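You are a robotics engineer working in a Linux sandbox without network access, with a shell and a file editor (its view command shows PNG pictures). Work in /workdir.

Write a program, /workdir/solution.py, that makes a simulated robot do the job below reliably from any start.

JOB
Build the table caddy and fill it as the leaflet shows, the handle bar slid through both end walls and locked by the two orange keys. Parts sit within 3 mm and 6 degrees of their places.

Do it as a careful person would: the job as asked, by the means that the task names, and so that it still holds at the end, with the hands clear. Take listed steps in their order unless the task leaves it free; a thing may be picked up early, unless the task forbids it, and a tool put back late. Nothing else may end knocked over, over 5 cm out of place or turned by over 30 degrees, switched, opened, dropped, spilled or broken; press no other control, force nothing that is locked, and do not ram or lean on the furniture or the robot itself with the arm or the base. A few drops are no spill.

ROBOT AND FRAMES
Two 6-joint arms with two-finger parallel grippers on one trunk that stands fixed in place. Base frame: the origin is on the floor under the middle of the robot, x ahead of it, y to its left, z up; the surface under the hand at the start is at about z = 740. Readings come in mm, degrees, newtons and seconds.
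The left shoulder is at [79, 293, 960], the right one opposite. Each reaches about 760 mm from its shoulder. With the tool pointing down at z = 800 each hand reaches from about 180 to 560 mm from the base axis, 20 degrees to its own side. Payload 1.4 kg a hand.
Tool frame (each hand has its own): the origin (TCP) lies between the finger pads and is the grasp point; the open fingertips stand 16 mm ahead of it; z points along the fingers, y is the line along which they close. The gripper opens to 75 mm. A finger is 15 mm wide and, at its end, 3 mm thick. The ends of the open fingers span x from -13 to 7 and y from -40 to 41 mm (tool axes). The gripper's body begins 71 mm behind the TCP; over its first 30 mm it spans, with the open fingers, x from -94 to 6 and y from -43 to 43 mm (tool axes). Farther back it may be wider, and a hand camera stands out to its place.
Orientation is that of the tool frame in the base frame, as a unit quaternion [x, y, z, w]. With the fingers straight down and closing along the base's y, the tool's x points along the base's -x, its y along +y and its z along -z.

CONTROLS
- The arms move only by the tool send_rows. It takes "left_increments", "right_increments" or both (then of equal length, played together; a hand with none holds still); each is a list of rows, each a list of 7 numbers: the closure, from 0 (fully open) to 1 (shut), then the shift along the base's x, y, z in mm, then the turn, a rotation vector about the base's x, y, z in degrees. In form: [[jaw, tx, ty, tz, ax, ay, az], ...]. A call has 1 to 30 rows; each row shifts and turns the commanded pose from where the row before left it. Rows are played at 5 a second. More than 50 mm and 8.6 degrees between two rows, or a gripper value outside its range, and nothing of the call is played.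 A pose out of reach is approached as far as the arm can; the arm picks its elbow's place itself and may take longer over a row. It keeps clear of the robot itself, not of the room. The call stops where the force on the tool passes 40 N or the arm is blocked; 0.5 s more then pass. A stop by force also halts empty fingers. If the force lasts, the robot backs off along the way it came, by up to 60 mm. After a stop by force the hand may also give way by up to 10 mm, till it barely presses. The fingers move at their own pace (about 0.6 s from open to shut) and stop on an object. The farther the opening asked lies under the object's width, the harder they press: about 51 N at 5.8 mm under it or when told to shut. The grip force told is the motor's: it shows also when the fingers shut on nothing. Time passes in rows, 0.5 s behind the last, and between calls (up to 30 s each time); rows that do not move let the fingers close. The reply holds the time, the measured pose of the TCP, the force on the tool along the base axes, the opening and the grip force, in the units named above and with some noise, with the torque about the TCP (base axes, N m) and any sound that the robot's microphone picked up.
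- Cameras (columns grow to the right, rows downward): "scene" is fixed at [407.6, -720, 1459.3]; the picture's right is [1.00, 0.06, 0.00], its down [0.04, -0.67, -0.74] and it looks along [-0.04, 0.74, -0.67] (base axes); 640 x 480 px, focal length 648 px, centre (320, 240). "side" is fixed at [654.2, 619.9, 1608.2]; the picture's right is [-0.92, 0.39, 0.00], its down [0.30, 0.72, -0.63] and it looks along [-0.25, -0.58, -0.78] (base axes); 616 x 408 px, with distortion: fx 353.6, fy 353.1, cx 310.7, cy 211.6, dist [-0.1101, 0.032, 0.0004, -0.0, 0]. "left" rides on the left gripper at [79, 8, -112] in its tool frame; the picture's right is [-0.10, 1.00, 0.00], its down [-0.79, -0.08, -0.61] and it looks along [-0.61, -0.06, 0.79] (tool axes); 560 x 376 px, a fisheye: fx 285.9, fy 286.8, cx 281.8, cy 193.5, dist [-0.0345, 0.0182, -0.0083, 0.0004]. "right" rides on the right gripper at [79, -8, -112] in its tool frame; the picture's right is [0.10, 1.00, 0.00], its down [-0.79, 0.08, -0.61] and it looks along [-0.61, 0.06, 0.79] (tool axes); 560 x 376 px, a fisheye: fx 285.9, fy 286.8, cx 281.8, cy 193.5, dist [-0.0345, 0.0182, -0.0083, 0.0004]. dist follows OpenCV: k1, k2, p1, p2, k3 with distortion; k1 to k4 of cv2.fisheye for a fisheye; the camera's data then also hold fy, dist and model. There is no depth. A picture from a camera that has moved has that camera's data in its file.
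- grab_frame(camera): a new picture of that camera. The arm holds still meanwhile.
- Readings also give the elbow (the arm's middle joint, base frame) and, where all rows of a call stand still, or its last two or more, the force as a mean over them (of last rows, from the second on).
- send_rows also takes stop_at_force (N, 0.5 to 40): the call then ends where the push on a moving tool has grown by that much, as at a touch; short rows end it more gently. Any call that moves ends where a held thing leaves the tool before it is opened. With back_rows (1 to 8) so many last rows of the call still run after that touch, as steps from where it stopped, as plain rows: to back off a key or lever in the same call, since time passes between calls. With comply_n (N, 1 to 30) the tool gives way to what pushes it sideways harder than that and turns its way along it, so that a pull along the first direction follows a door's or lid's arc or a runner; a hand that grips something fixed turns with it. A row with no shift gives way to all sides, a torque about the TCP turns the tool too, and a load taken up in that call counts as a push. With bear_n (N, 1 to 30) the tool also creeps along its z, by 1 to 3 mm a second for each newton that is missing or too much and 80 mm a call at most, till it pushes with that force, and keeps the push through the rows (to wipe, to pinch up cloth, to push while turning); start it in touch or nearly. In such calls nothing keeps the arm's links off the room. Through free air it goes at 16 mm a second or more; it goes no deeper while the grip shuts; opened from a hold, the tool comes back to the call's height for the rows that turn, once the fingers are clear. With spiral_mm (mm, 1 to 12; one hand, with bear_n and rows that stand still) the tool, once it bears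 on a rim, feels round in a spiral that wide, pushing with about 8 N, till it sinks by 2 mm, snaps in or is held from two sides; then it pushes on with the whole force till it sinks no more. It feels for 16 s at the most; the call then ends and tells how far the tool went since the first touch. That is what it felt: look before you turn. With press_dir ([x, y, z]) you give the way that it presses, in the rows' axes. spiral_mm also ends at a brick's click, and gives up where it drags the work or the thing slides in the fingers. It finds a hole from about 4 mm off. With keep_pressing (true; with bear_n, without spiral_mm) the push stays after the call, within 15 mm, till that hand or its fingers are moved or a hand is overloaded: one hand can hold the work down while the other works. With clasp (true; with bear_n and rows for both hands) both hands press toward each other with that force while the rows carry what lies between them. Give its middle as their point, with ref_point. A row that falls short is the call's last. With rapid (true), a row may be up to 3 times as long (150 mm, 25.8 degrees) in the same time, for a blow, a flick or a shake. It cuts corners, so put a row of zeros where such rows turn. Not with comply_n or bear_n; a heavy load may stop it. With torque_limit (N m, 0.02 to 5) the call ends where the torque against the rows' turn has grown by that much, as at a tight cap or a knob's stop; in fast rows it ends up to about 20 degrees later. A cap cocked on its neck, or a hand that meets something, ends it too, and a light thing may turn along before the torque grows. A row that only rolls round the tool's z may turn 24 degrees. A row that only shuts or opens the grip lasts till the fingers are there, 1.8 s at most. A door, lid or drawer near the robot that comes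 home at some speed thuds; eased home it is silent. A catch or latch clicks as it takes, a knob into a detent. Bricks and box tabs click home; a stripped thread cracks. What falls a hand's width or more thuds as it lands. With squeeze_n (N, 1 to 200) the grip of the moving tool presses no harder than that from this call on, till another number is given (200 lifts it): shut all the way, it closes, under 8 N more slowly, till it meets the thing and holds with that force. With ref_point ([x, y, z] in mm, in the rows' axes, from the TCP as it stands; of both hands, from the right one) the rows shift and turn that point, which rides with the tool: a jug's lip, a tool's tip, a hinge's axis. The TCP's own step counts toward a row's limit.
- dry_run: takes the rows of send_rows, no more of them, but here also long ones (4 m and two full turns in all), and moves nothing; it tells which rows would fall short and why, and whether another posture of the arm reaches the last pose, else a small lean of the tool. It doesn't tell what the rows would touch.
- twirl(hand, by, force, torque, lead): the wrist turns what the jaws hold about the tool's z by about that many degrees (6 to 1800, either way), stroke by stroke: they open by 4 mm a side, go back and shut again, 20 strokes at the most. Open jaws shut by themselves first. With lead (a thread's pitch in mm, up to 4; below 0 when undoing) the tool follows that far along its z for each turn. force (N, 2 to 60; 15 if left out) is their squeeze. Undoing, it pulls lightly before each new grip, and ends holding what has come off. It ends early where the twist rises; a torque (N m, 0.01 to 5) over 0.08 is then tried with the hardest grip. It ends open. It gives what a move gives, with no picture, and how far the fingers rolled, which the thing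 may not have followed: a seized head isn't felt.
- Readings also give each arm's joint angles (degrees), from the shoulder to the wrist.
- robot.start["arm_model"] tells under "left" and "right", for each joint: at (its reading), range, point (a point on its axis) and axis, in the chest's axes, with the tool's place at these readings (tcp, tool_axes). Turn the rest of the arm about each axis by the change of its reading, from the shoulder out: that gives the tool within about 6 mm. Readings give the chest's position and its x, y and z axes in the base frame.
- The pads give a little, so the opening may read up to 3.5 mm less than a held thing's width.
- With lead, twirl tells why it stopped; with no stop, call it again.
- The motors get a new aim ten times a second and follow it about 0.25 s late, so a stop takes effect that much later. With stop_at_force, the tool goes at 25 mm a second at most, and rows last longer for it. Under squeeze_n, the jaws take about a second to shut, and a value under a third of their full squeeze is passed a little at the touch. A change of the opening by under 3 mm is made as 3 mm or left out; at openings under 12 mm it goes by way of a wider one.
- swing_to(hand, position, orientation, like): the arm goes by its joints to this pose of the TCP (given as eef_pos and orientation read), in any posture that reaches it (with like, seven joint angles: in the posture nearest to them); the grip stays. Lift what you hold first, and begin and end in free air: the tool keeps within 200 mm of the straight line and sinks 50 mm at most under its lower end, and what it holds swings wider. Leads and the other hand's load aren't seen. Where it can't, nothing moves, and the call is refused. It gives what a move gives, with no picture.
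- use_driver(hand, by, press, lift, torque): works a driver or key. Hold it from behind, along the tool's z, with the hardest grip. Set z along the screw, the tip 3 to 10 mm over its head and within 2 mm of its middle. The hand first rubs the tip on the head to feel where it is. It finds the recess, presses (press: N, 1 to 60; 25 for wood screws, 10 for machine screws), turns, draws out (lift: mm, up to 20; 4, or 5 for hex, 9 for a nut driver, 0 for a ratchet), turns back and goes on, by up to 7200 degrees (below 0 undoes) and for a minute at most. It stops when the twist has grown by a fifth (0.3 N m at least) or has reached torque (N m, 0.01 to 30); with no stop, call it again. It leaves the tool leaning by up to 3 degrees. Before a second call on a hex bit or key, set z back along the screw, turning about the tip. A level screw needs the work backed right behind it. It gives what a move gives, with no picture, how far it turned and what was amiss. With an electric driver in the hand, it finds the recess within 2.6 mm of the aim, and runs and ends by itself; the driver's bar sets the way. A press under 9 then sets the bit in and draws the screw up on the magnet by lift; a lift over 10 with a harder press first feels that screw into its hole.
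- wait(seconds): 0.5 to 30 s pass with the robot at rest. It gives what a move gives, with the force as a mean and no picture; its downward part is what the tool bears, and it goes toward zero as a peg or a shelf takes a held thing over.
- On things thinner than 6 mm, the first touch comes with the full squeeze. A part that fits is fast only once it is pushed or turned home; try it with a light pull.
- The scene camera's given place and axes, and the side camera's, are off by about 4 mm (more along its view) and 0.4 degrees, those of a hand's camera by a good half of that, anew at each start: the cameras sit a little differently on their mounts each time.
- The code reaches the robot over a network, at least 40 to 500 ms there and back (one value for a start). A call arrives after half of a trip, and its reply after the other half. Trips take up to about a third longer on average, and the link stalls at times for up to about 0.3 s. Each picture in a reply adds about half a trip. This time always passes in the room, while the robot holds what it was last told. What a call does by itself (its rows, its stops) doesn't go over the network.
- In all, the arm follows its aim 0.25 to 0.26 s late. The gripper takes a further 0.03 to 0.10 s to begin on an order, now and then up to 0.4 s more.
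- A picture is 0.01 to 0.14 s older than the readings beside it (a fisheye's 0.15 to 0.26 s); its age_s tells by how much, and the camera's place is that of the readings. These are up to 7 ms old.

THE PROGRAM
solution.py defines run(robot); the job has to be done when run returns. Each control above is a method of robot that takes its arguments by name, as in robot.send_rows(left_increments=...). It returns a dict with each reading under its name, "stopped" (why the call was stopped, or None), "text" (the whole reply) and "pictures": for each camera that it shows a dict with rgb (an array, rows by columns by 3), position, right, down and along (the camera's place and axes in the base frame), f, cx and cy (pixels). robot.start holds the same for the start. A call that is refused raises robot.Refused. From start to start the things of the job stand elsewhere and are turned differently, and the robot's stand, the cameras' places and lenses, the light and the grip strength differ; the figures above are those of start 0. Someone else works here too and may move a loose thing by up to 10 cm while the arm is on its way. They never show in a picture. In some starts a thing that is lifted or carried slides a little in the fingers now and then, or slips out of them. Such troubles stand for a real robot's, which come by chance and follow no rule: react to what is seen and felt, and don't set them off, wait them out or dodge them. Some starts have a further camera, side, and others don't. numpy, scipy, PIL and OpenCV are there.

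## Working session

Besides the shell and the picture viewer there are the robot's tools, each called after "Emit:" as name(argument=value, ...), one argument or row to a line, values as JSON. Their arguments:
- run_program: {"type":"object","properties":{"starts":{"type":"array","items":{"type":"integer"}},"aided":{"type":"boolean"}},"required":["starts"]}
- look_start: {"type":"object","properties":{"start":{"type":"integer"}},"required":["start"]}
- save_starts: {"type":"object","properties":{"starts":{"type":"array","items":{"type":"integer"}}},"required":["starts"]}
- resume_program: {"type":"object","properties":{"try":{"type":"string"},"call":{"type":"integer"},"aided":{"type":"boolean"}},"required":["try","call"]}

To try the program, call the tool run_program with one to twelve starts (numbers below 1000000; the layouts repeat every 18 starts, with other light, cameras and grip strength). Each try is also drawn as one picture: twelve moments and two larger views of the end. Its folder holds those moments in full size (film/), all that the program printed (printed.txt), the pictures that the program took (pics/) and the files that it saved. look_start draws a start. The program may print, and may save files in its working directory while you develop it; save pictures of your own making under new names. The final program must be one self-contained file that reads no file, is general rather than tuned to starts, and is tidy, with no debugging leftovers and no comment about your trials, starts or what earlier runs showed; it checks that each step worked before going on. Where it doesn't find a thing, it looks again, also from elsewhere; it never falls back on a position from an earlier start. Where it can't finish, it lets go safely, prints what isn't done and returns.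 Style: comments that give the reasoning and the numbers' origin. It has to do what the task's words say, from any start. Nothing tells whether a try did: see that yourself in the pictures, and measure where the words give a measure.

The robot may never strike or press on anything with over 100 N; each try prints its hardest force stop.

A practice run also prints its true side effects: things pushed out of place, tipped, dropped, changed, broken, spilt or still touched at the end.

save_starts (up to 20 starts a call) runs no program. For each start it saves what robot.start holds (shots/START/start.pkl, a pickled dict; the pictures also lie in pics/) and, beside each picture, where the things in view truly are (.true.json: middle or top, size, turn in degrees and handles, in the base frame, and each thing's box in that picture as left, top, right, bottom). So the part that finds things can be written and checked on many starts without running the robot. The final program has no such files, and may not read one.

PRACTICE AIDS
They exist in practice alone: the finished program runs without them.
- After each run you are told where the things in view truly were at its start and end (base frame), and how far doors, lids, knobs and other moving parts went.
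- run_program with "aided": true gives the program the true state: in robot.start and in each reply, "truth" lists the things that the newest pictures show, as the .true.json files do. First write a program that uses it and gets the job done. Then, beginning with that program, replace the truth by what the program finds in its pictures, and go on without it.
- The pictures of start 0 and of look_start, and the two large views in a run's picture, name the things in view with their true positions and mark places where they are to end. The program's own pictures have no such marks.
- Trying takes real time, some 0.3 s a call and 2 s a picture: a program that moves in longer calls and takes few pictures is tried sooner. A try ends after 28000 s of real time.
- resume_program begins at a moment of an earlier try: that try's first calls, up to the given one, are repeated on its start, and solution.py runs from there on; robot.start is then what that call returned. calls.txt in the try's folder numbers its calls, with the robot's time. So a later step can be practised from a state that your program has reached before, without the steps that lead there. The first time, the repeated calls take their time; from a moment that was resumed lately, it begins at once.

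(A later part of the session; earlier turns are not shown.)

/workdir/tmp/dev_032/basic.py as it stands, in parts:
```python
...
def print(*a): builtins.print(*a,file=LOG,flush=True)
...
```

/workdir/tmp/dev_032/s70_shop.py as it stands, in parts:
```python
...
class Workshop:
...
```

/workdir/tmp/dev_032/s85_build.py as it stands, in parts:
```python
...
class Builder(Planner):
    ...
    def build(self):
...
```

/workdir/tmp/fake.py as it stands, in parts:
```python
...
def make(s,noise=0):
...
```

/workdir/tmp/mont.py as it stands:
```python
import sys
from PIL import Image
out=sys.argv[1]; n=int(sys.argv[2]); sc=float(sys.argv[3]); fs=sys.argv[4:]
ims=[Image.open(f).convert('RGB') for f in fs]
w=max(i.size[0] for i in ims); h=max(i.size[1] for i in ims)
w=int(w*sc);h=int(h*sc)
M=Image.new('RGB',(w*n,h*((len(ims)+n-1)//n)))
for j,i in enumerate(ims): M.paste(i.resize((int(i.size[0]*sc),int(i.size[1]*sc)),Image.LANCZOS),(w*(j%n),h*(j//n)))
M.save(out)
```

```bash
cd /workdir; cat dev/s82_site.py dev/harness.py
```

```text
from s81_salvage import *

# ---------------------------------------------------------------- a place to work


def levels(spots):
    """The base's poses on the table for rows of x, y and yaw."""
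    return np.array([level(x, y, TABLE + 12, yaw) for x, y, yaw in spots])


class Planner(Salvager):
    def steps(self):
        """The parts in the leaflet's order, each with its seat in the base's axes."""
        return (list(zip(self.walls, (level(0, y, 0) for y in (-PITCH, 0, PITCH)))) + [(self.cross, level(0, 0, 0, 90))]
                + list(zip(self.bottles, (level(x, y, 0) for y in (-28, 28) for x in (-28, 28))))
                + list(zip(self.ends, (level(x, 0, 0, 90) for x in (PITCH, -PITCH)))) + [(self.bar, level(0, 0, BAR_Z))]
                + list(zip(self.keys, (level(x, 0, BAR_Z + 3, 90) for x in (KEY_X, -KEY_X)))))

    def pick_options(self):
        """For each part, as things will stand at its turn: (hand, grips, tool poses, costs) for the best ways to take it."""
        options, gone = {}, [self.base]
        for part, _ in self.steps():
            gone.append(part)
            options[part] = []
            for hand in self.hands:
                costs, tools = pick_costs(hand, part, part.pose(), self.obstacles(gone, part.pose()[0, 3]))
                best = np.argsort(costs)[:min(20, np.isfinite(costs).sum())]
                if len(best):
                    options[part].append((hand, part.grips[best], part.pose() @ tools[best], costs[best]))
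            if not options[part]:
                raise Trouble(f"no way to take the {part.name}")
        return options

    def site_costs(self, sites, options):
        """The arms' strain over the whole job with the base at each of these poses; collisions aren't looked at."""
        total = np.zeros(len(sites))
        for part, seat in self.steps()[::-1]:
            if not part.round:
                fit = np.isfinite(total)
                total[fit] += np.min([(seat_costs(hand, part, sites[fit] @ seat, grips, None).min(2) + costs).min(1, initial=np.inf)
                                      for hand, grips, _, costs in options[part]], 0)
        return total

    def job_cost(self, site, options, parked):
        """The same for one pose, with all that will be in the way at each step."""
        total, built, gone = 0, [(BASE, site)], [self.base] + parked
        for part, seat in self.steps():
            gone.append(part)
            bodies = self.obstacles(gone, site[0, 3] + 100) + built
            totals = [np.inf]
            for hand, grips, tools, costs in options[part]:
                costs = costs + seat_costs(hand, part, site @ seat, grips, bodies).min(1)
                if part not in parked:   # the caddy may also hinder the hand that takes the part
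                    places = stations(tools, part.lift * Z, part.standoff)
                    costs += 3 * np.maximum(8 - room_at(places, hand_balls(part.opening), built).reshape(-1, 3).min(1), 0)
                totals.append(costs.min())
            total += min(totals)
            built.append((part.shape, site @ seat))
            if not np.isfinite(total):
                break
        return total

    def base_room(self, sites, bodies):
        """The gap between the base at these poses and the bodies or the table's edge, over which it may jut by a corner."""
        return np.minimum(room_at(sites, self.base.skin, bodies), sites[:, 0, 3] - self.front - 66)

    def in_the_way(self, sites, margin):
        """For each bottle and pose of the base, whether they are closer than the margin."""
        axes = [put(part.pose(), np.outer((0, 35, 70), Z)) * (1, 1, 0) + (TABLE + 6) * Z for part in self.bottles]   # it may lie on its side
        return np.array([room_at(np.linalg.inv(sites), np.c_[axis, np.full(3, 21)], [(BASE, np.eye(4))]) < margin for axis in axes])

    def good_sites(self):
        """Poses of the base at which the whole job can be done, best first; None stands for where it is."""
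        options, here = self.pick_options(), self.base.pose()
        fixed = self.obstacles([self.base] + self.bottles, here[0, 3] + 110)
        spots = np.stack(np.meshgrid(np.arange(0, 200, 18) + max(self.front + 80, 280), np.arange(-160, 220, 18), np.arange(-90, 90, 15)), -1)
        sites = np.concatenate([[here], levels(spots.reshape(-1, 3))])
        room = self.base_room(sites, fixed)
        fit = room > np.r_[5, np.full(len(sites) - 1, 12)]
        moved = (np.arange(len(sites)) > 0)[fit]
        sites, blocked = sites[fit], self.in_the_way(sites[fit], 25) & moved
        # moving the base or a bottle has its own risks
        extra = 1.0 * moved + 1.0 * blocked.sum(0) + moved * np.exp(-room[fit] / 15)
        costs, found = self.site_costs(sites, options) + extra, []
        for i in np.argsort(costs)[:min(40, np.isfinite(costs).sum())]:
            if len(found) < 8 or costs[i] < min(cost for cost, _ in found) - 8 or not moved[i]:
                cost = self.job_cost(sites[i], options, [part for part, hit in zip(self.bottles, blocked[:, i]) if hit]) + extra[i]
                self.note("   site", sites[i, :2, 3], round(yaw_of(sites[i])), round(costs[i], 2), round(cost, 2), blocked[:, i].sum(), "" if moved[i] else "here")
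                found += [(cost, sites[i] if moved[i] else None)] * int(np.isfinite(cost))
        return [site for _, site in sorted(found, key=lambda entry: entry[0])]

    def plan_slide(self, hand, grip, goal, bodies):
        """Poses, a row apart, through which this grip can drag the base to the goal (x, y, yaw)."""
        here, balls = self.base.pose(), hand_balls(self.base.width)
        start = np.r_[here[:2, 3], yaw_of(here)]
        scale, end_room = np.array([1, 1, 1.6]), self.base_room(levels([start, goal]), bodies)   # a corner moves 1.6 mm a degree

        def free_of_all(spots):
            sites = levels(spots)
            away = np.linalg.norm((spots[:, None] - [start, goal]) * scale, axis=2)
            free = self.base_room(sites, bodies) > np.minimum(9, (end_room - 0.7 + 0.06 * np.maximum(away - 40, 0)).min(1))
            q = hand.solve(sites @ grip)
            return free & np.isfinite(strain(hand, q)) & (arm_room(hand, q, balls, bodies) > 2)

        for count in (0, 250):
            nodes = start + self.rng.random((count, 1)) * (goal - start) + self.rng.normal(0, (35, 35, 20), (count, 3))
            nodes = np.vstack([start, goal, nodes[free_of_all(nodes)] if count else nodes])
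            lengths = np.linalg.norm((nodes[:, None] - nodes) * scale, axis=2)

            def passable(first, second):
                legs = [np.linspace(nodes[i], nodes[j], int(lengths[i, j] / 7) + 3) for i, j in zip(first, second)]
                return np.logical_and.reduceat(free_of_all(np.vstack(legs)), np.cumsum([0] + [len(leg) for leg in legs[:-1]]))

            way = shortest(lengths + 20, passable)
            if way:
                return levels(np.vstack([np.linspace(nodes[i], nodes[j], int(lengths[i, j] / 7) + 3) for i, j in zip([0] + way, way)]))
        return None

    def plan_move(self, site):
        """The hand, its grip on the base and the base's way to the site; round the bottles, if that can be done."""
        base, here = self.base, self.base.pose()
        grips, own = (base.turns[:, None] @ base.grips).reshape(-1, 4, 4), np.tile(base.grip_costs, 2)
        grips, own = np.concatenate([grips, grips @ pose(r=rot(Z, 180))]), np.r_[own, own + np.tile(4 * base.grip_costs, 2)]
        nearest = wrap(yaw_of(site) - yaw_of(here), 180)
        blocking = [part for part, hit in zip(self.bottles, self.in_the_way(site[None], 25)[:, 0]) if hit]
        for gone in (blocking, self.bottles):
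            bodies, options = self.obstacles([base] + gone, here[0, 3] + 110), []
            for spin in (nearest, nearest - 180 * np.sign(nearest)):
                goal = np.r_[site[:2, 3], yaw_of(here) + spin]
                for hand in self.hands:
                    costs = station_costs(hand, base, levels([goal, np.r_[here[:2, 3], yaw_of(here)]])[:, None] @ grips, 0, bodies, base.opening)
                    options += [(cost, hand, grip, goal) for cost, grip in zip(costs.sum(0) + own + abs(spin) / 90, grips) if np.isfinite(cost)]
            for _, hand, grip, goal in sorted(options, key=lambda option: option[0])[:4]:
                way = self.plan_slide(hand, grip, goal, bodies)
                if way is not None:
                    return hand, grip, way
        return None

    def spare_seats(self, part, busy):
        """Free places on the table for a part, nearest first; busy: poses of the base that have to stay clear."""
        spots = AREA[::4, ::4].reshape(-1, 2)
        middle = (self.left_rack.pose()[:2, 3] + self.right_rack.pose()[:2, 3]) / 2
        spots = spots[(spots[:, 0] > self.front + 40) & (spots[:, 0] < middle[0] + 50) & (np.abs(spots[:, 1] - middle[1]) < 330)]
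        corners = put(part.shape.axes, part.shape.corners)
        places = np.array([level(x, y, TABLE - corners[:, 2].min()) for x, y in spots])
        room = np.minimum(room_at(places, part.skin, self.bodies([part])), room_at(places, part.skin, [(BASE, site) for site in busy]) - 10)
        costs = np.linalg.norm(spots - part.pose()[:2, 3], axis=1) - np.minimum(np.linalg.norm(spots - busy[-1][:2, 3], axis=1), 220) * 2 - 4 * room
        return [Seat(None, places[i]) for i in np.argsort(costs) if room[i] > 30][:60:6]

    def set_aside(self, part, busy):
        """Stand a part on a free place on the table."""
        seats = self.spare_seats(part, busy)
        if not seats:
            raise Trouble(f"no free place for the {part.name}")
        hand, seat, _ = self.bring(part, next((seat for seat in seats if self.can_seat(part, seat)), seats[0]))
        hand.glide(seat.tool(part, 8 * Z))
        self.look(hand)
        hand.glide(seat.tool(part, -2 * Z), 2, pressed=True)
        hand.relax()
        self.release(hand, None, seat.local @ pose(seat.offset(part)[:3] * (1, 1, 0)), flat(1.5, 0))

    def drag_base(self, hand, grip, way):
        base = self.base
        self.straddle(hand, base, grip)
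        held = inv(base.pose()) @ hand.pose()
        held = shifted(grip, (held[:3, 3] - grip[:3, 3]) * (1, 0, 1) - 1.6 * np.sign(grip[1, 3]) * Y)   # the fingers draw the web between them
        hand.shut()
        self.note("   shut", hand.opening)
        if hand.holds(base.width):
            hand.trace(way @ held, pressed=True)
            self.note("   dragged", hand.opening)
        place = hand.pose() @ inv(held)
        hand.relax()
        hand.open(base.width + 2)
        base.attach(None, level(*place[:2, 3], TABLE + 12, yaw_of(place)), flat(3, 3))
        hand.glide(shifted(hand.pose(), 35 * Z), 4)
        if self.look(hand).get(base, 1) < SEEN:
            self.recover(base)

    def place_base(self):
        """Drag the base to where both arms can work on it, unless it lies at such a place. True if it was there."""
        for part in self.bottles:
            if self.holder(part):
                self.set_aside(part, [self.base.pose()])
        for site in self.good_sites():
            if site is None:
                return True
            move = self.plan_move(site)
            if move is None:
                continue
            hand, grip, way = move
            self.note("move base", hand.side, grip[:3, 3], grip[:3, 0], way[-1][:2, 3], yaw_of(way[-1]), len(way))
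            swept = hand.solve(way[::3] @ grip)
            for part, near, nearer in zip(self.bottles, self.in_the_way(way[-1:], 25), self.in_the_way(way, 4)):
                if near.any() or nearer.any() or arm_room(hand, swept, hand_balls(self.base.opening), [(part.shape, part.pose())]).min() < 2:
                    self.set_aside(part, list(way[::-5][::-1]))
            if self.reach_for(hand, self.base, grip, self.base.opening, True):
                self.drag_base(hand, grip, way)
            return False
        raise Trouble("no place on the table suits the job")
"""dev only: logging, overlays, checkpoints, truth-based start"""
import sys,os,re,time,pickle,traceback
sys.path[:0]=['/workdir/dev','/workdir/tmp']
from s85_build import *
import s85_build as B
import tools as TL
from truth import SH,truth
np.set_printoptions(precision=2,suppress=True,linewidth=200,legacy='1.25')
class G: n=0; t=0; pic=0; last=None; t0=time.time(); log=None; truth=None; shop=None
def log(*a):
    if G.log is None: G.log=open('log.txt','a')
    print('[%d %.0fs]'%(G.n,G.t),*a,file=G.log,flush=True)
class Proxy:
    def __init__(s,r): s.r=r; s.start=r.start; s.Refused=r.Refused
    def __getattr__(s,k):
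        f=getattr(s.r,k)
        def g(**kw):
            rep=f(**kw); G.n+=1; G.t=rep.get('t',G.t); G.last=rep
            if rep.get('truth'): G.truth=rep['truth']
            if rep.get('stopped'): log('STOPPED',rep['stopped'])
            for key in rep:
                if 'reach' in key or 'sound' in key or 'hear' in key: log(key,rep[key])
            return rep
        return g
def start_no(): return int(re.search(r'start(\d+)',os.getcwd()).group(1))
def snap(v,text=''):
    os.makedirs('ov',exist_ok=True); TL.save('ov/%03d.png'%G.n,TL.draw(v,2,text='%d %s'%(G.n,text)))
def short(sup): return ' '.join('%s:%d'%(t.name.replace(' ','')[:6],100*u) for t,u in sup.items())
_look=Scout.look
def look(self,hand,*a,**k):
    sup=_look(self,hand,*a,**k); log('  look',hand.side[0],short(sup),errors(self)); snap(self.view,hand.side); return sup
Scout.look=look
def errors(w):
    """truth minus belief of the held part, against the base"""
    def cen(p): return put(p.pose()@p.shape.axes,p.shape.box.mean(0))
    def tru(p):
        c=[t for t in G.truth or [] if p.name in t['name']]
        return min(c,key=lambda t:np.linalg.norm(t['centre']-cen(p))) if c else None
    out=''
    for h in w.hands:
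        p=h.load
        if p is not None and tru(p) and tru(w.base):
            out+='| ERR %s %s tilt %s/%.0f'%(p.name,np.round(np.array(tru(p)['centre'])-tru(w.base)['centre']-cen(p)+cen(w.base),1),tru(p).get('tilt'),np.degrees(np.arccos(min(1,p.pose()[2,2]))))
    return out
def checkpoint(shop,name=''):
    r=shop.robot; shop.robot=None
    for h in shop.hands: h.robot=None
    v=shop.__dict__.pop('view',None)
    for h in shop.hands: h.lens.__dict__.update(source=None,raw=None,image=None,match=None,warm=None,cool=None,bright=None)
    os.makedirs('ck',exist_ok=True); pickle.dump((shop,G.n),open('ck/%d.pk'%G.n,'wb')); log('CHECKPOINT',G.n,name)
    shop.robot=r; shop.view=v
    for h in shop.hands: h.robot=r
def restore(robot,f):
    shop,G.n=pickle.load(open(f,'rb')); shop.robot=robot
    for h in shop.hands: h.robot=robot
    return shop
def truth_init(w,s):
    dx,dy=SH[s%18]; T=truth(s)
    w.left_rack.attach(None,level(470+dx,250+dy,758,-90),flat(2,.5)); w.right_rack.attach(None,level(470+dx,-155+dy,758,-90),flat(2,.5)); w.key_block.attach(None,level(385+dx,-295+dy,764,-90),flat(2,.5))
    for p,y in zip(w.walls,(-45,0,45)): p.attach(w.left_rack,level(0,y,0),IN_RACK)
    for p,y in zip([w.cross]+w.ends,(-45,0,45)): p.attach(w.right_rack,level(0,y,-12),IN_RACK)
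    for p,y in zip(w.keys,(-22,22)): p.attach(w.key_block,level(0,y,0),IN_RACK)
    t=T['caddy base']; w.base.attach(None,level(*t[:2],752,t[3]),flat(2,1)); t=T['handle bar']; w.bar.attach(None,level(*t),flat(2,1)); w.cradle.attach(None,level(*t),EXACT)
    for p in w.bottles: p.attach(None,level(*T[p.name][:2],740),flat(2,0))
def true(*names):
    return ' '.join('%s %s y%s t%s;'%(t['name'],np.int32(t['centre']),t['yaw'],t.get('tilt')) for t in G.truth or [] if any(n in t['name'] for n in names))
def main(body):
    def run(robot):
        try: body(Proxy(robot))
        except Exception:
            log(traceback.format_exc())
            if G.shop: checkpoint(G.shop,'failure')
        log('real %.0f s'%(time.time()-G.t0))
    return run
def note(self,*a): G.shop=self; log(*a,*['F %s'%G.last[s+'_contact_force'] for s in ('left','right') if G.last and s+'_contact_force' in G.last and self.hands[s=='right'].load])
Workshop.note=note
def audit():
    """true places in the true base's axes"""
    T={}
    b=[t for t in G.truth or [] if 'caddy base' in t['name']]
    if not b: return ''
    B=level(*b[0]['centre'],b[0]['yaw'])
    return ' '.join('%s %s;'%(t['name'][:6],np.round(put(inv(B),t['centre']),0).astype(int).tolist()) for t in G.truth if t is not b[0] and np.abs(put(inv(B),t['centre'])[:2]).max()<75)
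def mark(self,name): G.shop=self; log('TRUE',true('base',name),audit() if name=='key' else ''); checkpoint(self,name)
Workshop.mark=mark

def trail(self,way,goal,pressed,ran):
    miss=goal-self.q; cart=np.concatenate(gap(*self.chain.place(np.array([self.q,goal]))[0]))
    with open('moves.txt','a') as f: print(G.n,self.side[0],int(pressed),int(ran),int(self.load is not None),*np.round(np.r_[way,miss,cart,STICTION,self.q,self.force],3),file=f)
Hand.trail=trail

def keep(self,views):
    """pictures for offline work on fallen parts"""
    checkpoint(self,'views')
    pickle.dump(([dict(pic=v.source,readings={k:x for k,x in v.readings.items() if k not in('pictures','truth')},name=[k for k,c in self.cameras.items() if c is v.camera][0]) for v in views],G.truth),open('ck/views%d.pk'%G.n,'wb'))
    log('TRUTH',true(*[t.name for t in self.things if not t.known()]))
Workshop.keep=keep
_init=View.__init__
def init(self,picture): _init(self,picture); self.source=picture
View.__init__=init

# ---- deliberate drops, to practise the recovery
class D: armed=None; rng=np.random.default_rng(0)
_send=Hand.send
def send(self,aims,**k):
    if D.armed and self.load is not None and sys._getframe(2).f_code.co_name=='travel':
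        D.armed=None; n=int(D.rng.uniform(0.15,0.85)*len(aims)); log('DROP',self.load.name,'row',n,'of',len(aims))
        r=self.robot; count=[0]
        class P:
            def send_rows(s,**kw):
                rows=kw[self.side+'_increments']
                for row in rows:
                    count[0]+=1
                    if n<count[0]<=n+3: row[0]=round(1-(self.span+8)/WIDE,2)
                return r.send_rows(**kw)
        self.robot=P()
        try: return _send(self,aims[:n+2],**k)
        finally: self.robot=r
    return _send(self,aims,**k)
Hand.send=send
def versus(w,p):
    c=put(p.pose()@p.shape.axes,p.shape.box.mean(0)); T=[t for t in G.truth or [] if p.name in t['name']]
    if not T: return 'no truth'
    t=min(T,key=lambda t:np.linalg.norm(t['centre']-c))
    return 'belief %s tilt %.0f | truth %s yaw %s tilt %s'%(np.round(c,1),np.degrees(np.arccos(np.clip(p.pose()[2,2],-1,1))),t['centre'],t['yaw'],t.get('tilt'))
_rec=Scout.recover
def recover(self,thing):
    _rec(self,thing); log('FOUND',thing.name,versus(self,thing))
Scout.recover=recover
```

```bash
cd /workdir; cat dev/s85_build.py
```

```text
from s82_site import *

# ---------------------------------------------------------------- the job's steps

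SEATED = np.array([0.3, 0.3, 0.5, 0.7, 0.2, 0.2])    # a sheet's play in the caddy
SLIDING = np.array([1.5, 0.3, 0.3, 0.5, 0.1, 0.1])   # the bar's in its slots
IN_HOLE = np.array([0.3, 0.3, 0.5, 2, 2, 2])         # a key's in the bar


class Slots:
    """The line through the slots of the two end walls, as a host for the bar."""

    def __init__(self, base, ends):
        self.base, self.ends = base, ends

    def pose(self):
        base = self.base.pose()
        slots = sorted((put(inv(base) @ end.pose(), (0, 0, BAR_Z)) for end in self.ends), key=lambda slot: slot[0])
        return base @ pose(np.mean(slots, 0) * (0, 1, 1), turn(np.cross(X, unit(slots[1] - slots[0]))))


class Builder(Planner):
    def __init__(self, robot):
        super().__init__(robot)
        self.todo = self.steps()

    def pass_gate(self, hand, seat, out, gate, depth=5):
        """Move the load toward its seat past the distance `gate`, at which it may catch on a rim. out: the way back.

        The arm's friction scatters each try by about as much as the fit forgives, so it draws back and tries again."""
        part = hand.load
        for attempt in range(12):
            aside = self.rng.normal(0, 0.5 * (attempt > 1), 3) * (1 - out ** 2)   # the estimate itself may be a little off
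            hand.arrive(seat.tool(part, (gate + 4) * out + aside))
            self.inspect(hand)
            hand.arrive(seat.tool(part, (gate + 4) * out + aside))
            before = seat.offset(part)   # dev
            hand.trace([seat.tool(part, far * out + aside) for far in np.linspace(gate + 2, gate - depth, 5)], pressed=True)
            self.disturb()
            self.note("gate", gate, before, seat.offset(part))
            if out[2] > 0 and seat.offset(part)[:3] @ out < gate - depth / 2:   # the table backs the caddy, so the readings tell
                return
            self.base.loosen(flat(2 * abs(out[0]), 0))
            self.inspect(hand)
            self.note("   seen", seat.offset(part))
            if seat.offset(part)[:3] @ out < gate - depth / 2:
                return
        raise Trouble(f"the {part.name} doesn't go in")

    def push_home(self, hand, seat, push=4):
        """Aim below the seat: the arm gives way by a millimetre for each 1.7 N. Gives the height that is left."""
        part = hand.load
        for deeper in (0, 3, 6):
            hand.glide(seat.tool(part, -(push + deeper) * Z), 4, pressed=True)
            self.disturb()
            if seat.offset(part)[2] > 0.6:
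                self.inspect(hand)
            self.note("home", seat.offset(part))
            if seat.offset(part)[2] < 0.8:
                break
        return max(seat.offset(part)[2], 0)

    def measure(self, part, seat):
        """Look from both hands how far from its seat a part is that was let go."""
        for hand in self.hands:
            support = self.look(hand).get(part, 1)
            if self.view.shown.get(part, 0) > 40 and not part.round:
                self.refit(self.view, part, support, [free(2, 1.5), free(5, 4)])
        self.note("checked", part.name, seat.offset(part))
        return seat.offset(part)

    def check(self, part, seat):
        offset = self.measure(part, seat)
        if np.linalg.norm(offset[:3]) > 2.2 or np.linalg.norm(offset[3:]) > 4:   # within what the job allows, less the estimate's error
            raise Trouble(f"the {part.name} doesn't sit at its place")

    def fit_sheet(self, part, seat):
        """Tabs may catch on their slots; notches first on the walls' tops, then on the walls' own notches."""
        gates = [8.5] if part in self.walls else [48, 26]
        hand, seat, out = self.bring(part, seat)
        self.observe(hand, seat, out, gates[0] + 4)
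        if part.entry > gates[0] + 5:
            self.inspect(hand)
        for gate in gates:
            self.pass_gate(hand, seat, out, gate)
        left = self.push_home(hand, seat)   # where a finger was in the way, the sheet drops the rest when it is let go
        self.release(hand, seat.host, seat.local, SEATED + (0, 0, left, 0, left / 3, 0))
        self.check(part, seat)

    def set_down(self, hand, seat):
        """A bottle has 4 mm of play in its cell, so it is centred just above the floor. If it were pressed on it, the wrist would skid."""
        part = hand.load
        for height in (1.2, 1.5, 2, 2.5, 3, 3):
            hand.glide(seat.tool(part, height * Z), 2)
            self.note("down", seat.offset(part))
            if np.linalg.norm(seat.offset(part)[:2]) < 0.9:
                break
        self.release(hand, seat.host, seat.local @ pose(seat.offset(part)[:3] * (1, 1, 0)), flat(1.5, 0))

    def fit_bottle(self, part, seat):
        """In the hand a bottle's tilt is hard to see. Once it stands, its cap tells its place well, and it is shifted by what is left."""
        hand, seat, out = self.bring(part, seat)
        self.observe(hand, seat, out, 52)
        self.pass_gate(hand, seat, out, 48)
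        hand.arrive(seat.tool(part, 7 * Z))
        self.inspect(hand)
        self.set_down(hand, seat)
        for good_enough in (1.4, 1.7, 2.0):
            if np.linalg.norm(self.measure(part, seat)[:2]) < good_enough:
                return
            self.note("TRIM")
            hand = self.grasp(part, seat)
            seat = Seat(self.base, level(*seat.local[:3, 3], yaw_of(inv(self.base.pose()) @ part.pose())))
            hand.glide(shifted(hand.pose(), 4 * Z), 2)
            self.set_down(hand, seat)
        self.check(part, seat)

    def fit_bar(self):
        """The bar's tip meets the near wall 148 mm and the far wall 36 mm before home; between, it goes in short stages."""
        part = self.bar
        hand, seat, out = self.bring(part, Seat(Slots(self.base, self.ends), np.eye(4)))
        for gate, stops in ((148, (135, 105, 75, 48)), (36, (22, 1.5))):
            self.observe(hand, seat, out, gate + 4, (gate - 89) * out)
            self.inspect(hand)
            self.pass_gate(hand, seat, out, gate, 7.5)   # deep, since a wall that is hit leans away by 2 mm
            for far in stops:
                hand.glide(seat.tool(part, far * out), 4, pressed=True)
                self.disturb(flat(2, 1))
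                self.inspect(hand)
                self.note("slid", far, seat.offset(part), self.base.pose()[:2, 3])
                if seat.offset(part)[:3] @ out > far + 4:
                    raise Trouble("the handle bar sticks")
        self.release(hand, self.base, inv(self.base.pose()) @ seat.pose() @ pose(seat.offset(part)[:3] * X), SLIDING)
        for hand in self.hands:
            self.look(hand)
        self.note("bar", seat.offset(part), self.spare(1), self.spare(-1))

    def spare(self, side):
        """The gap between the end wall and a key in the bar's hole; side: which end of the bar, in its own axes."""
        bar = self.bar.pose()
        return KEY_X - 6 - max(side * put(inv(bar) @ end.pose(), (0, 0, BAR_Z))[0] for end in self.ends)

    def fit_key(self, part, side):
        """The end wall stands 10 mm above the bar and close by the hole, so the key passes its top a little farther out."""
        hand, seat, out = self.bring(part, Seat(self.bar, level(side * KEY_X, 0, 3, 90)))
        self.observe(hand, seat, out, 21)
        self.inspect(hand)
        outward = seat.local[:3, :3].T @ (side * X)
        self.note("spare", self.spare(side), self.spare(-side))
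        for height in (32, 22):
            hand.arrive(seat.tool(part, height * Z + max(3.5 - self.spare(side), 0) * outward))
        self.pass_gate(hand, seat, out, 17)
        self.push_home(hand, seat, 2)
        if not any(key.parent is self.bar for key in self.keys):
            for beyond in (0.5, 1.0, 2.0, 3.0):   # on, until the other hole stands clear of its wall; the arm gives way
                if self.spare(-side) < 0.5:
                    self.shift_bar(hand, seat, -side * (max(self.spare(side), 0) + beyond))
        elif abs(self.off_centre()) > 0.7:   # back to the middle, which sets the walls upright
            self.shift_bar(hand, seat, -self.off_centre() - 0.7 * np.sign(self.off_centre()))
        self.release(hand, seat.host, seat.local, IN_HOLE)
        self.bar.loosen(SLIDING * 0.5)
        self.check(part, seat)
        if all(key.parent is self.bar for key in self.keys):
            self.centre_bar(part, seat)

    def off_centre(self):
        """How far the bar is from the caddy's middle, along its own x."""
        return -(inv(self.bar.pose()) @ self.base.pose())[0, 3]

    def shift_bar(self, hand, seat, by):
        """Push the bar along its slots by the key that is in hand."""
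        key, bar = hand.load, self.bar
        hand.glide(shifted(seat.tool(key, 0.5 * Z), by * bar.pose()[:3, 0]), 2, pressed=True)
        moved = (inv(bar.pose()) @ key.pose())[0, 3] - seat.local[0, 3]
        bar.attach(self.base, bar.local() @ pose(moved * X), SLIDING)
        self.disturb(flat(1, 0.5))
        self.inspect(hand)
        self.note("pushed", round(by, 1), seat.offset(key), bar.local()[:3, 3], round(self.spare(1), 1), round(self.spare(-1), 1))

    def review(self):
        """Look at the caddy from both hands, each from where the bar's place over the base shows best."""
        upper, lower, bar = self.family(self.bar), [self.base, *self.walls, self.cross], self.bar.pose()
        first, second, rest = placed(upper), placed(lower), self.bodies(upper + lower)
        self.bar.loosen(SLIDING)
        self.disturb()
        for hand in self.hands:
            def doubt(tool):
                return np.sqrt(bar[:3, 0] @ np.linalg.inv(self.insight(hand, tool, first, second, rest, bar[:3, 3]))[:3, :3] @ bar[:3, 0])

            self.vantage(hand, bar[:3, 3] - 50 * Z, doubt, self.swept(self.partner(hand)))
            self.look(hand)
        self.note("review", round(self.off_centre(), 1), self.bar.doubt(self.base))

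    def centre_bar(self, key, seat):
        """Leaning walls let the locked bar sit up to 3.3 mm off the middle. It is pushed back by a key."""
        for beyond in (0.5, 1.0, 1.5, 2.0):
            self.review()
            if abs(self.off_centre()) < 1.4:
                return
            hand = self.grasp(key, seat)
            self.shift_bar(hand, seat, -self.off_centre() - beyond * np.sign(self.off_centre()))
            self.release(hand, seat.host, seat.local, IN_HOLE)
        raise Trouble("the handle bar doesn't stay in the middle")

    def fit(self, part, local):
        if part is self.bar:
            self.fit_bar()
        elif part in self.keys:
            taken = [np.sign(key.local()[0, 3]) for key in self.keys if key is not part and key.parent is self.bar]
            self.fit_key(part, -taken[0] if taken else max((1, -1), key=self.spare))
        elif part.round:
            self.fit_bottle(part, Seat(self.base, local))
        else:
            self.fit_sheet(part, Seat(self.base, local))

    def regroup(self):
        """After trouble: get both hands clear, draw the empty ones back, and find what was dropped."""
        for hand in self.hands:
            self.get_clear(hand)
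        for hand in self.hands:
            if hand.load is None:
                self.go(hand, REST)
        for part, _ in self.steps():
            if part.last_seen is not None and not part.known():
                for thing in (self.base, self.bar, *self.bottles):   # it may have hit something loose
                    if thing.known() and thing.parent is None:
                        thing.loosen(flat(3, 2 * (not thing.round)))
                self.recover(part)

    def persist(self, step, *arguments):
        """Do a step; after trouble, start it afresh."""
        for attempt in range(7):
            try:
                if attempt:
                    self.regroup()
                return step(*arguments)
            except (Trouble, self.robot.Refused, np.linalg.LinAlgError) as trouble:
                reason = str(trouble)
                self.note("TROUBLE", trouble)
        raise Trouble(reason)

    def build(self):
        self.persist(self.survey)
        self.mark("survey")
        if not any(self.persist(self.place_base) for _ in range(5)):
            raise Trouble("can't bring the base to a good place")
        self.mark("base")
        while self.todo:
            self.persist(self.fit, *self.todo[0])
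            self.mark(self.todo[0][0].name)
            del self.todo[0]

    def put_down(self, hand):
        """Leave a load on a free place on the table, or else on whatever lies right below it."""
        try:
            self.set_aside(hand.load, [self.base.pose()])
        except Trouble:
            if hand.load is not None:
                hand.glide(shifted(hand.pose(), (TABLE - hand.pose()[2, 3] + 20) * Z), 4, pressed=True, stop_at_force=15)
                hand.load = None

    def withdraw(self):
        """End with both hands empty and clear of everything."""
        for hand in self.hands:
            self.get_clear(hand)
            if hand.load is not None:
                self.put_down(hand)
                self.get_clear(hand)
        for hand in self.hands:
            self.go(hand, REST)


def run(robot):
    builder = Builder(robot)
    try:
        builder.build()
        print("The caddy is built and filled.")
    except Trouble as trouble:
        print(f"Stopped: {trouble}. Not done: {', '.join(part.name for part, _ in builder.todo)}.")
    for _ in range(3):
        try:
            return builder.withdraw()
        except (Trouble, robot.Refused) as trouble:
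            print(f"While drawing back: {trouble}.")
```

```bash
cd /workdir; tail -12 runs/032_start12/log.txt | cut -c1-250; tail -5 runs/032_start12/calls.txt | cut -c1-200; ls runs/032_start12; cat runs/032_start12/printed.txt | tail; dmesg 2>/dev/null | tail -5
```

```text
[505 864s]   look r leftra:98 rightr:68 handle:88 sidewa:80 endwal:85 endwal:27 saltsh:86 pepper:45 sauceb:16 mustar:29 | ERR handle bar [ 0.1 -0.8  0.8] tilt 0/1
[507 866s]   look l leftra:98 rightr:95 sidewa:59 endwal:90 pepper:50 mustar:26 handle:82 | ERR handle bar [ 0.3 -1.   0.9] tilt 0/1
[507 866s] slid 1.5 [ 2.86 -0.35  0.13 -0.15 -0.62 -0.08] [354.37 161.57]
[512 873s]   look l leftra:98 rightr:94 sidewa:50 sidewa:75 endwal:94 pepper:63 mustar:12 base:63 handle:88 
[514 876s]   look r leftra:97 rightr:72 sidewa:80 endwal:86 endwal:26 saltsh:78 pepper:45 sauceb:33 mustar:11 handle:85 
[514 876s] bar [ 4.47  0.23 -0.39 -0.23  0.1   0.19] 5.515021300521568 -6.095665595406231
[514 876s] TRUE caddy base [353 160 746] y29.0 t0; handle bar [358 162 877] y29.0 t0; 
[514 876s] CHECKPOINT 514 handle bar
[514 876s] key left [-6.43  0.   27.66] [ 0.64  0.   -0.77]
[519 890s]   look l rightr:100 keyblo:100 key:100 key:55 
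[523 895s]   look l rightr:92 keyblo:100 key:70 key:43 
[525 899s]    shut 5.0
523 895.5 s grab_frame
524 897.0 s send_rows
525 898.8 s send_rows
526 901.5 s send_rows
527 906.6 s send_rows
calls.txt
ck
film
film.png
log.txt
moves.txt
ov
pics
printed.txt
solution.py
```

```bash
cd /workdir; cat tmp/fake.py; cat tmp/judge.py; cat tmp/sum.py; cat tmp/ed.py
```

```text
"""kinematic stand-in: runs all planning for a layout without pictures. python tmp/fake.py [-v] starts"""
import sys; sys.path[:0]=['/workdir/dev','/workdir/tmp']
import harness as H
from harness import *
import s50_hand, s60_plan
VERB='-v' in sys.argv
class R:
    class Refused(Exception): pass
class S: rows=0; w=None; step=''; out=[]
def say(*a): S.out.append(' '.join(str(x) for x in a)); (print(S.step,*a,flush=True) if VERB else 0)
def setq(h,q): h.q=np.array(q); h.arm.read(h.q); h.aim=h.chain.place(h.q)[0]
def follow(self,path,rest=1,pressed=False,**k):
    w=S.w; path=np.array(path); S.rows+=len(path)+4
    fine=np.vstack([np.linspace(a,b,3,endpoint=False) for a,b in zip(np.vstack([self.q,path]),path)]+[path[-1:]])
    near=[t for t in w.things if t.known() and t is not self.load and t is not getattr(S,'target',None)]
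    c,r=self.balls(fine,hand_balls(self.opening))
    for t in near:
        g=room_around(c[:,:-1],r[:-1],placed([t]),-np.inf).min()
        if g<0.3 and not (pressed and g>-3.5): say('TOUCH',S.step,self.side,t.name,round(g,1),sys._getframe(2).f_code.co_name,sys._getframe(3).f_code.co_name)
    setq(self,path[-1]); return True
def send(self,aims,**k):
    S.rows+=len(aims)+3
    self.opening=((S.width or S.target.width)-1 if self.closure==1 else WIDE*(1-self.closure)) if self.load is None else self.opening; return True
Hand.follow=follow; Hand.send=send
class V: shown={}
def look(self,hand): self.view=V; S.rows+=8; return {}
Scout.look=look
_rf=Handler.reach_for
def reach_for(self,hand,part,grip,*a):
    S.target=part; S.width=part.web if sys._getframe(1).f_code.co_name=='pick_up' else None; return _rf(self,hand,part,grip,*a)
_co=Handler.close_on
def close_on(self,hand,part,grip): S.width=None; return _co(self,hand,part,grip)
Handler.close_on=close_on
Handler.reach_for=reach_for
_wa=Workshop.watch
def watch(self,worker,tools,spot,out,targets):
    _wa(self,worker,tools,spot,out,targets); h=self.partner(worker)
    d=np.linalg.norm(h.camera.pose()[:3,3]-spot); S.views.append('%d%s'%(d,'R' if np.abs(h.q-REST).max()<1 else ''))
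Workshop.watch=watch
def note(self,*a):
    if a[0] in('TROUBLE','move base'): say(S.step,*(a if a[0]=='TROUBLE' else (a[0],a[1],np.round(a[4]),round(a[5]))))
    elif VERB and not str(a[0]).startswith('   '): print('     ',*a)
Workshop.note=note
def mark(self,name): S.step='after '+name
Workshop.mark=mark
def make(s,noise=0):
    r=R(); r.start=pickle.load(open('/workdir/shots/%d/start.pkl'%(s%18),'rb')); w=Builder(r); S.w=w; S.rows=0; S.out=[]; S.views=[]; S.step=''
    w.belief.rng=w.rng=np.random.default_rng(s)
    if s>=18:
        for h in w.hands:
            w.belief.x[h.arm.offsets]=w.rng.normal(0,2.5,6); w.belief.x[h.arm.root.slot]=w.rng.normal(0,1,6)*free(7,.5)
    def survey():
        truth_init(w,s); w.front=195+SH[s%18][0]
        for h in w.hands: setq(h,LOOKOUTS[h.side][-1])
    w.survey=survey
    return w
if __name__=='__main__':
  for s in [int(a) for a in sys.argv[1:] if a[0]!='-']:
    w=make(s); t0=time.time()
    try: w.build(); w.withdraw(); res='ok'
    except Trouble as e: res='FAILED %s %s'%(S.step,e)
    print('start',s,res,'cpu %.0f robot %.0f'%(time.time()-t0,S.rows/5),'views',' '.join(S.views),flush=True)
    for o in dict.fromkeys(S.out): print('    ',o[:150],flush=True)
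"""python tmp/judge.py FILE...: each line holds 'name middle [x, y, z], turned a degrees; ...' (or short: name x y z a;). Offsets of all parts in the base's axes."""
import sys,re,numpy as np
def R(a): a=np.radians(a); return np.array([[np.cos(a),-np.sin(a)],[np.sin(a),np.cos(a)]])
def wrap(a,p): return (a+p/2)%p-p/2
SEATS={'side':[(0,56,772,0),(0,-56,772,0)],'tabb':[(0,0,772,0)],'cros':[(0,0,776,90)],'end':[(56,0,821,90),(-56,0,821,90)],'hand':[(0,0,877,0)],'key':[(62.8,0,886,90),(-62.8,0,886,90)],
 'salt':[(-28,-28,792,None)],'pepp':[(28,-28,792,None)],'sauc':[(-28,28,803,None)],'must':[(28,28,803,None)]}
def judge(line):
    T=[]
    for item in line.split(';'):
        n=re.findall(r'-?\d+\.?\d*',item.split(':')[-1])
        k=next((k for k in ['base']+list(SEATS) if k in item.split(':')[-1]),None)
        if k and len(n)>=4: T.append((k,np.array(n[:4],float)))
    b=next(v for k,v in T if k=='base'); best=None
    for flip in(0,180):
        c,yaw=b[:2].copy(),b[3]+flip
        for it in range(2):
            rows=[]
            for k,v in T:
                if k=='base': continue
                p=(v[:2]-c)@R(yaw); s=min(SEATS[k],key=lambda s:np.hypot(*(p-s[:2])))
                rows.append((k,np.r_[p-s[:2],v[2]-s[2]],0 if s[3] is None else wrap(v[3]-yaw-s[3],180),np.array(s[:2])))
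            if it==0:   # the rounding of the base's own numbers is evened out by the snug walls
                f=[r for r in rows if r[0] in('side','tabb','cros') and np.abs(r[1]).max()<2]
                if f: c=c+R(yaw)@(np.sum([r[1][:2] for r in f],0)/(len(f)+1))
        worst=max(np.linalg.norm(r[1]) for r in rows); tot=sum(np.linalg.norm(r[1]) for r in rows)
        if best is None or tot<best[2]: best=(worst,rows,tot)
    worst,rows,_=best; ang=max(abs(r[2]) for r in rows)
    return '%s %d parts, worst %.1f mm %.0f deg | '%('OK  ' if worst<=3 and ang<=6 and len(rows)==13 else 'FAIL',len(rows),worst,ang)+' '.join('%s %.1f'%(r[0],np.linalg.norm(r[1])) for r in rows if np.linalg.norm(r[1])>1.2)
if __name__=='__main__':
    for f in sys.argv[1:]:
        for line in open(f):
            if 'base' in line: print(line.split(':')[0][:12] if ':' in line else f,judge(line))
"""short summary of run logs: python tmp/sum.py runs/027*"""
import sys,re
for d in sys.argv[1:]:
    L=open(d+'/log.txt').read().split('\n'); print('==',d); gates=0; line=''
    for l in L:
        if ' gate ' in l: gates+=1
        m=re.match(r'\[(\d+) (\d+)s\] CHECKPOINT \d+ (.*)',l)
        if m: line+='%s@%s(%d) '%(m[3][:5],m[1],gates); gates=0
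        if re.search('TROUBLE|STOPPED|SLID|review|Error|Trouble|real |sound|hear|reach|refit|move base|pushed|LOST',l): print('  ',l[:150])
        if 'TRUE' in l and 'handle' in l and '; ' in l: last=l
    print('  ',line)
def sub(p,*pairs):
    p='/workdir/dev/'+p; s=open(p).read()
    for a,b in zip(pairs[::2],pairs[1::2]):
        assert s.count(a)==1,(p,s.count(a),a); s=s.replace(a,b)
    open(p,'w').write(s)
```

```bash
cd /workdir; export OMP_NUM_THREADS=1; cat > tmp/mem.py <<'EOF'
import sys; sys.path[:0]=['/workdir/dev','/workdir/tmp']
from fake import *
import resource, s60_plan, s70_shop, s82_site, s80_hold
def rss(): return resource.getrusage(resource.RUSAGE_SELF).ru_maxrss//1024
def mark(self,name): print(name,rss(),flush=True)
Workshop.mark=mark
w=make(int(sys.argv[1])); print('start',rss())
w.build()
EOF
python tmp/mem.py 12
```

```text
start 160
survey 160
base 194
side wall 782
tabbed divider 782
side wall 802
cross divider 1075
salt shaker 1075
pepper shaker 1075
sauce bottle 1075
mustard bottle 1075
end wall 1264
end wall 1264
handle bar 1412
key 1422
key 1422
```

```bash
cd /workdir; sed -n '/CHECKPOINT 560/,$p' runs/032_start13/log.txt | head -50 | cut -c1-230
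```

```text
[560 872s] CHECKPOINT 560 end wall
[560 872s] end wall right [-10.62  -1.22 110.6 ] [-0.64  0.12 -0.76]
[564 882s]   look r leftra:83 rightr:35 base:97 sidewa:0 tabbed:56 sidewa:69 crossd:42 endwal:79 endwal:0 saltsh:47 pepper:73 sauceb:55 mustar:72 handle:91 
[570 891s]   look r leftra:100 rightr:91 base:100 sidewa:57 tabbed:69 sidewa:55 crossd:61 endwal:68 endwal:48 saltsh:58 pepper:88 sauceb:61 mustar:78 handle:91 
[574 896s]    shut 6.1
[576 901s] STOPPED stopped in row 7 (right hand): the force on the tool passed its limit at 40 N (the readings are from after the stop); the commanded pose is now the measured one
[576 901s] TROUBLE the end wall slipped out of the fingers
[600 940s] CHECKPOINT 600 views
[600 940s] TRUTH end wall [379  72 821] y-164.0 t0; end wall [ 611 -205  815] y-90.0 t4;
[600 940s]    guess end wall [ 612.45 -211.55  749.43] 91 0.67
[600 940s]    guess end wall [ 612.44 -199.75  745.84] -89 0.68
[600 940s]    guess end wall [ 605.96 -187.08  875.5 ] 88 0.1
[600 940s]    guess end wall [ 603.13 -224.3   875.83] -90 0.09
[600 940s]    guess end wall [ 665.74 -236.75  826.42] 47 0.15
[600 940s]    guess end wall [ 646.29 -204.59  853.92] 83 0.09
[600 940s]    guess end wall [ 681.31 -222.13  815.61] 66 0.14
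[600 940s] FOUND end wall belief [ 606.8 -203.7  813.7] tilt 4 | truth [611.0, -205.0, 815.0] yaw -90.0 tilt 4
[600 940s] end wall right [  5.29  -0.7  121.46] [-0.53  0.07 -0.85]
[604 959s]   look r leftra:4 rightr:24 base:90 sidewa:25 tabbed:46 sidewa:61 crossd:40 endwal:84 endwal:0 saltsh:56 pepper:79 sauceb:61 mustar:75 handle:88 
[614 976s] right hand out of reach, approached as far as the arm can row 1 (row 1: joint 4 at its end (1 is at the shoulder); short by 10.0 mm and 3.0 degrees)
[614 976s] TROUBLE the right hand was stopped on its way
[618 984s] end wall right [-11.71  -0.7  111.46] [-0.53  0.07 -0.85]
[622 991s]   look r leftra:100 rightr:78 base:99 sidewa:39 tabbed:58 sidewa:61 crossd:64 endwal:93 endwal:0 saltsh:48 pepper:76 sauceb:65 mustar:83 handle:88 
[642 1024s] CHECKPOINT 642 views
[642 1024s] TRUTH 
[642 1024s]    guess end wall [ 609.72 -209.65  747.36] 93 0.69
[642 1024s]    guess end wall [ 612.54 -199.23  742.02] -90 0.68
[642 1024s]    guess end wall [ 643.27 -195.77  861.64] 99 0.05
[642 1024s]    guess end wall [ 631.13 -195.05  873.69] 85 0.09
[642 1024s]    guess end wall [ 674.52 -225.6   840.45] 59 0.06
[642 1024s]    guess end wall [ 678.45 -181.42  825.81] 108 0.09
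[642 1024s]    guess end wall [ 684.77 -192.48  813.24] 98 0.09
[642 1024s]    guess end wall [ 632.82 -138.03  840.  ] 124 0.19
[642 1024s] FOUND end wall belief [ 614.7 -203.5  814. ] tilt 4 | truth [619.0, -204.0, 815.0] yaw -90.0 tilt 4
[642 1024s] end wall right [ 10.74   2.25 110.46] [ 0.63 -0.22 -0.75]
[646 1044s]   look r leftra:100 rightr:100 base:97 sidewa:60 tabbed:50 sidewa:66 crossd:64 endwal:89 endwal:83 saltsh:47 pepper:73 sauceb:51 mustar:77 handle:89 
[650 1049s] right hand out of reach, approached as far as the arm can row 1 (row 1: the arm can't take that pose from this posture; short by 4.0 mm and 2.0 degrees)
[652 1050s]   look r leftra:8 rightr:47 base:90 sidewa:27 tabbed:60 sidewa:61 crossd:70 endwal:93 endwal:0 saltsh:54 pepper:86 sauceb:36 mustar:78 handle:90 
[654 1055s] TROUBLE the right hand ran into something
[659 1065s] end wall right [ 10.74   2.25 110.46] [ 0.63 -0.22 -0.75]
[663 1072s]   look r leftra:100 rightr:100 base:98 sidewa:75 tabbed:60 sidewa:67 crossd:66 endwal:87 endwal:88 saltsh:52 pepper:73 sauceb:60 mustar:77 handle:93 
[669 1079s]   look r leftra:100 rightr:100 base:96 sidewa:56 tabbed:64 sidewa:52 crossd:71 endwal:76 endwal:66 saltsh:55 pepper:69 sauceb:58 mustar:78 handle:91 
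[673 1085s]    shut 6.7
[675 1089s] STOPPED stopped in row 7 (right hand): the force on the tool passed its limit at 40 N (the readings are from after the stop); the commanded pose is now the measured one
[675 1089s] TROUBLE the end wall slipped out of the fingers
[699 1124s] CHECKPOINT 699 views
[699 1124s] TRUTH end wall [379  72 821] y-164.0 t0; end wall [ 611 -204  815] y-90.0 t4;
[699 1124s]    guess end wall [ 611.96 -206.6   750.55] 92 0.66
[699 1124s]    guess end wall [ 612.75 -201.62  738.83] -90 0.68
[699 1124s]    guess end wall [ 611.05 -271.42  818.5 ] 139 0.16
```

```bash
cd /workdir; for d in 032_start13 032_start17 028_start3 027_start3; do echo $d; grep -A6 "\] end wall right" runs/$d/log.txt | grep -v "look" | cut -c1-150 | head -14; done; awk '$1>=565 && $1<=577' runs/032_start13/moves.txt | cut -d' ' -f1-5,12-23,30-36
```

```text
032_start13
[512 799s] end wall right [-11.7    0.   111.48] [-0.53  0.   -0.85]
[526 822s]    shut 5.4
--
[560 872s] end wall right [-10.62  -1.22 110.6 ] [-0.64  0.12 -0.76]
[574 896s]    shut 6.1
[576 901s] STOPPED stopped in row 7 (right hand): the force on the tool passed its limit at 40 N (the readings are from after the stop); the commanded
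[576 901s] TROUBLE the end wall slipped out of the fingers
[600 940s] CHECKPOINT 600 views
--
[600 940s] end wall right [  5.29  -0.7  121.46] [-0.53  0.07 -0.85]
[614 976s] right hand out of reach, approached as far as the arm can row 1 (row 1: joint 4 at its end (1 is at the shoulder); short by 10.0 mm and 3.0
[614 976s] TROUBLE the right hand was stopped on its way
[618 984s] end wall right [-11.71  -0.7  111.46] [-0.53  0.07 -0.85]
[642 1024s] CHECKPOINT 642 views
032_start17
[385 711s] end wall right [  8.29  -0.   118.59] [-0.83  0.   -0.56]
[394 730s]    shut 5.7
--
[432 792s] end wall right [ -8.03  -0.7  107.37] [-0.9   0.07 -0.44]
[438 806s] TROUBLE the right hand ran into something
[442 821s] end wall right [ -7.51  -0.7  106.08] [-0.95  0.07 -0.31]
[454 842s]    shut 6.0
[461 862s]    SLID [ 0.54  0.07  3.22  0.06 -4.9  -0.07]
028_start3
[346 599s] end wall right [  7.43  -0.   119.69] [-0.74  0.   -0.67]
[359 624s]    shut 5.5
--
[391 679s] end wall right [ -8.73  -0.7  108.58] [-0.83  0.07 -0.56]
[404 702s]    shut 5.8
[412 728s]    SLID [ 1.28 -0.01 -3.35 -0.02 -0.27  0.01]
027_start3
565 r 0 1 0 0.28 2.167 -3.97 1.864 -0.026 0.143 1.842 2.73 -1.331 0.051 0.156 0.182 -1.176 64.199 14.745 88.866 -42.167 -84.421 0.6
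566 r 0 1 0 0.246 1.455 -4.209 1.251 0.091 0.056 6.0 2.034 6.701 -0.099 -1.465 0.188 -0.825 64.487 15.782 89.628 -42.193 -84.899 4.97
567 r 0 1 0 0.03 -2.849 5.729 -1.691 -0.091 0.156 -6.798 0.611 -0.999 0.127 1.292 -0.064 -0.581 68.791 5.844 92.57 -42.011 -85.012 2.229
568 r 0 1 0 0.046 1.04 -0.735 0.08 0.024 0.105 0.512 0.424 -6.036 -0.026 0.454 -0.036 2.76 63.667 23.224 78.363 -41.565 -80.688 1.315
571 r 0 1 0 -0.031 1.026 -2.098 0.9 -0.002 -0.043 2.526 -0.174 0.59 0.004 -0.201 0.001 2.935 64.271 23.325 78.453 -41.483 -80.683 0.849
572 r 0 1 0 0.014 0.058 -0.458 -0.202 -0.008 0.085 2.264 0.278 2.018 0.05 -0.543 -0.046 2.873 64.822 22.545 78.934 -41.485 -80.712 5.957
573 r 0 1 0 -0.044 0.273 -1.908 0.983 -0.089 -0.121 2.922 -0.057 6.733 0.102 -0.728 0.065 2.927 64.608 24.015 77.724 -41.403 -80.504 5.972
575 r 1 1 1 -0.503 -2.11 0.766 0.511 -2.036 1.201 -2.171 0.584 17.903 2.183 0.067 -0.966 3.446 67.945 15.24 85.015 -39.384 -83.616 23.204
```

```bash
cd /workdir; python tmp/mont.py tmp/m.png 2 0.75 runs/032_start13/ov/564.png runs/032_start13/ov/570.png runs/032_start13/ov/663.png runs/032_start13/ov/669.png
```

```text
(no output)
```

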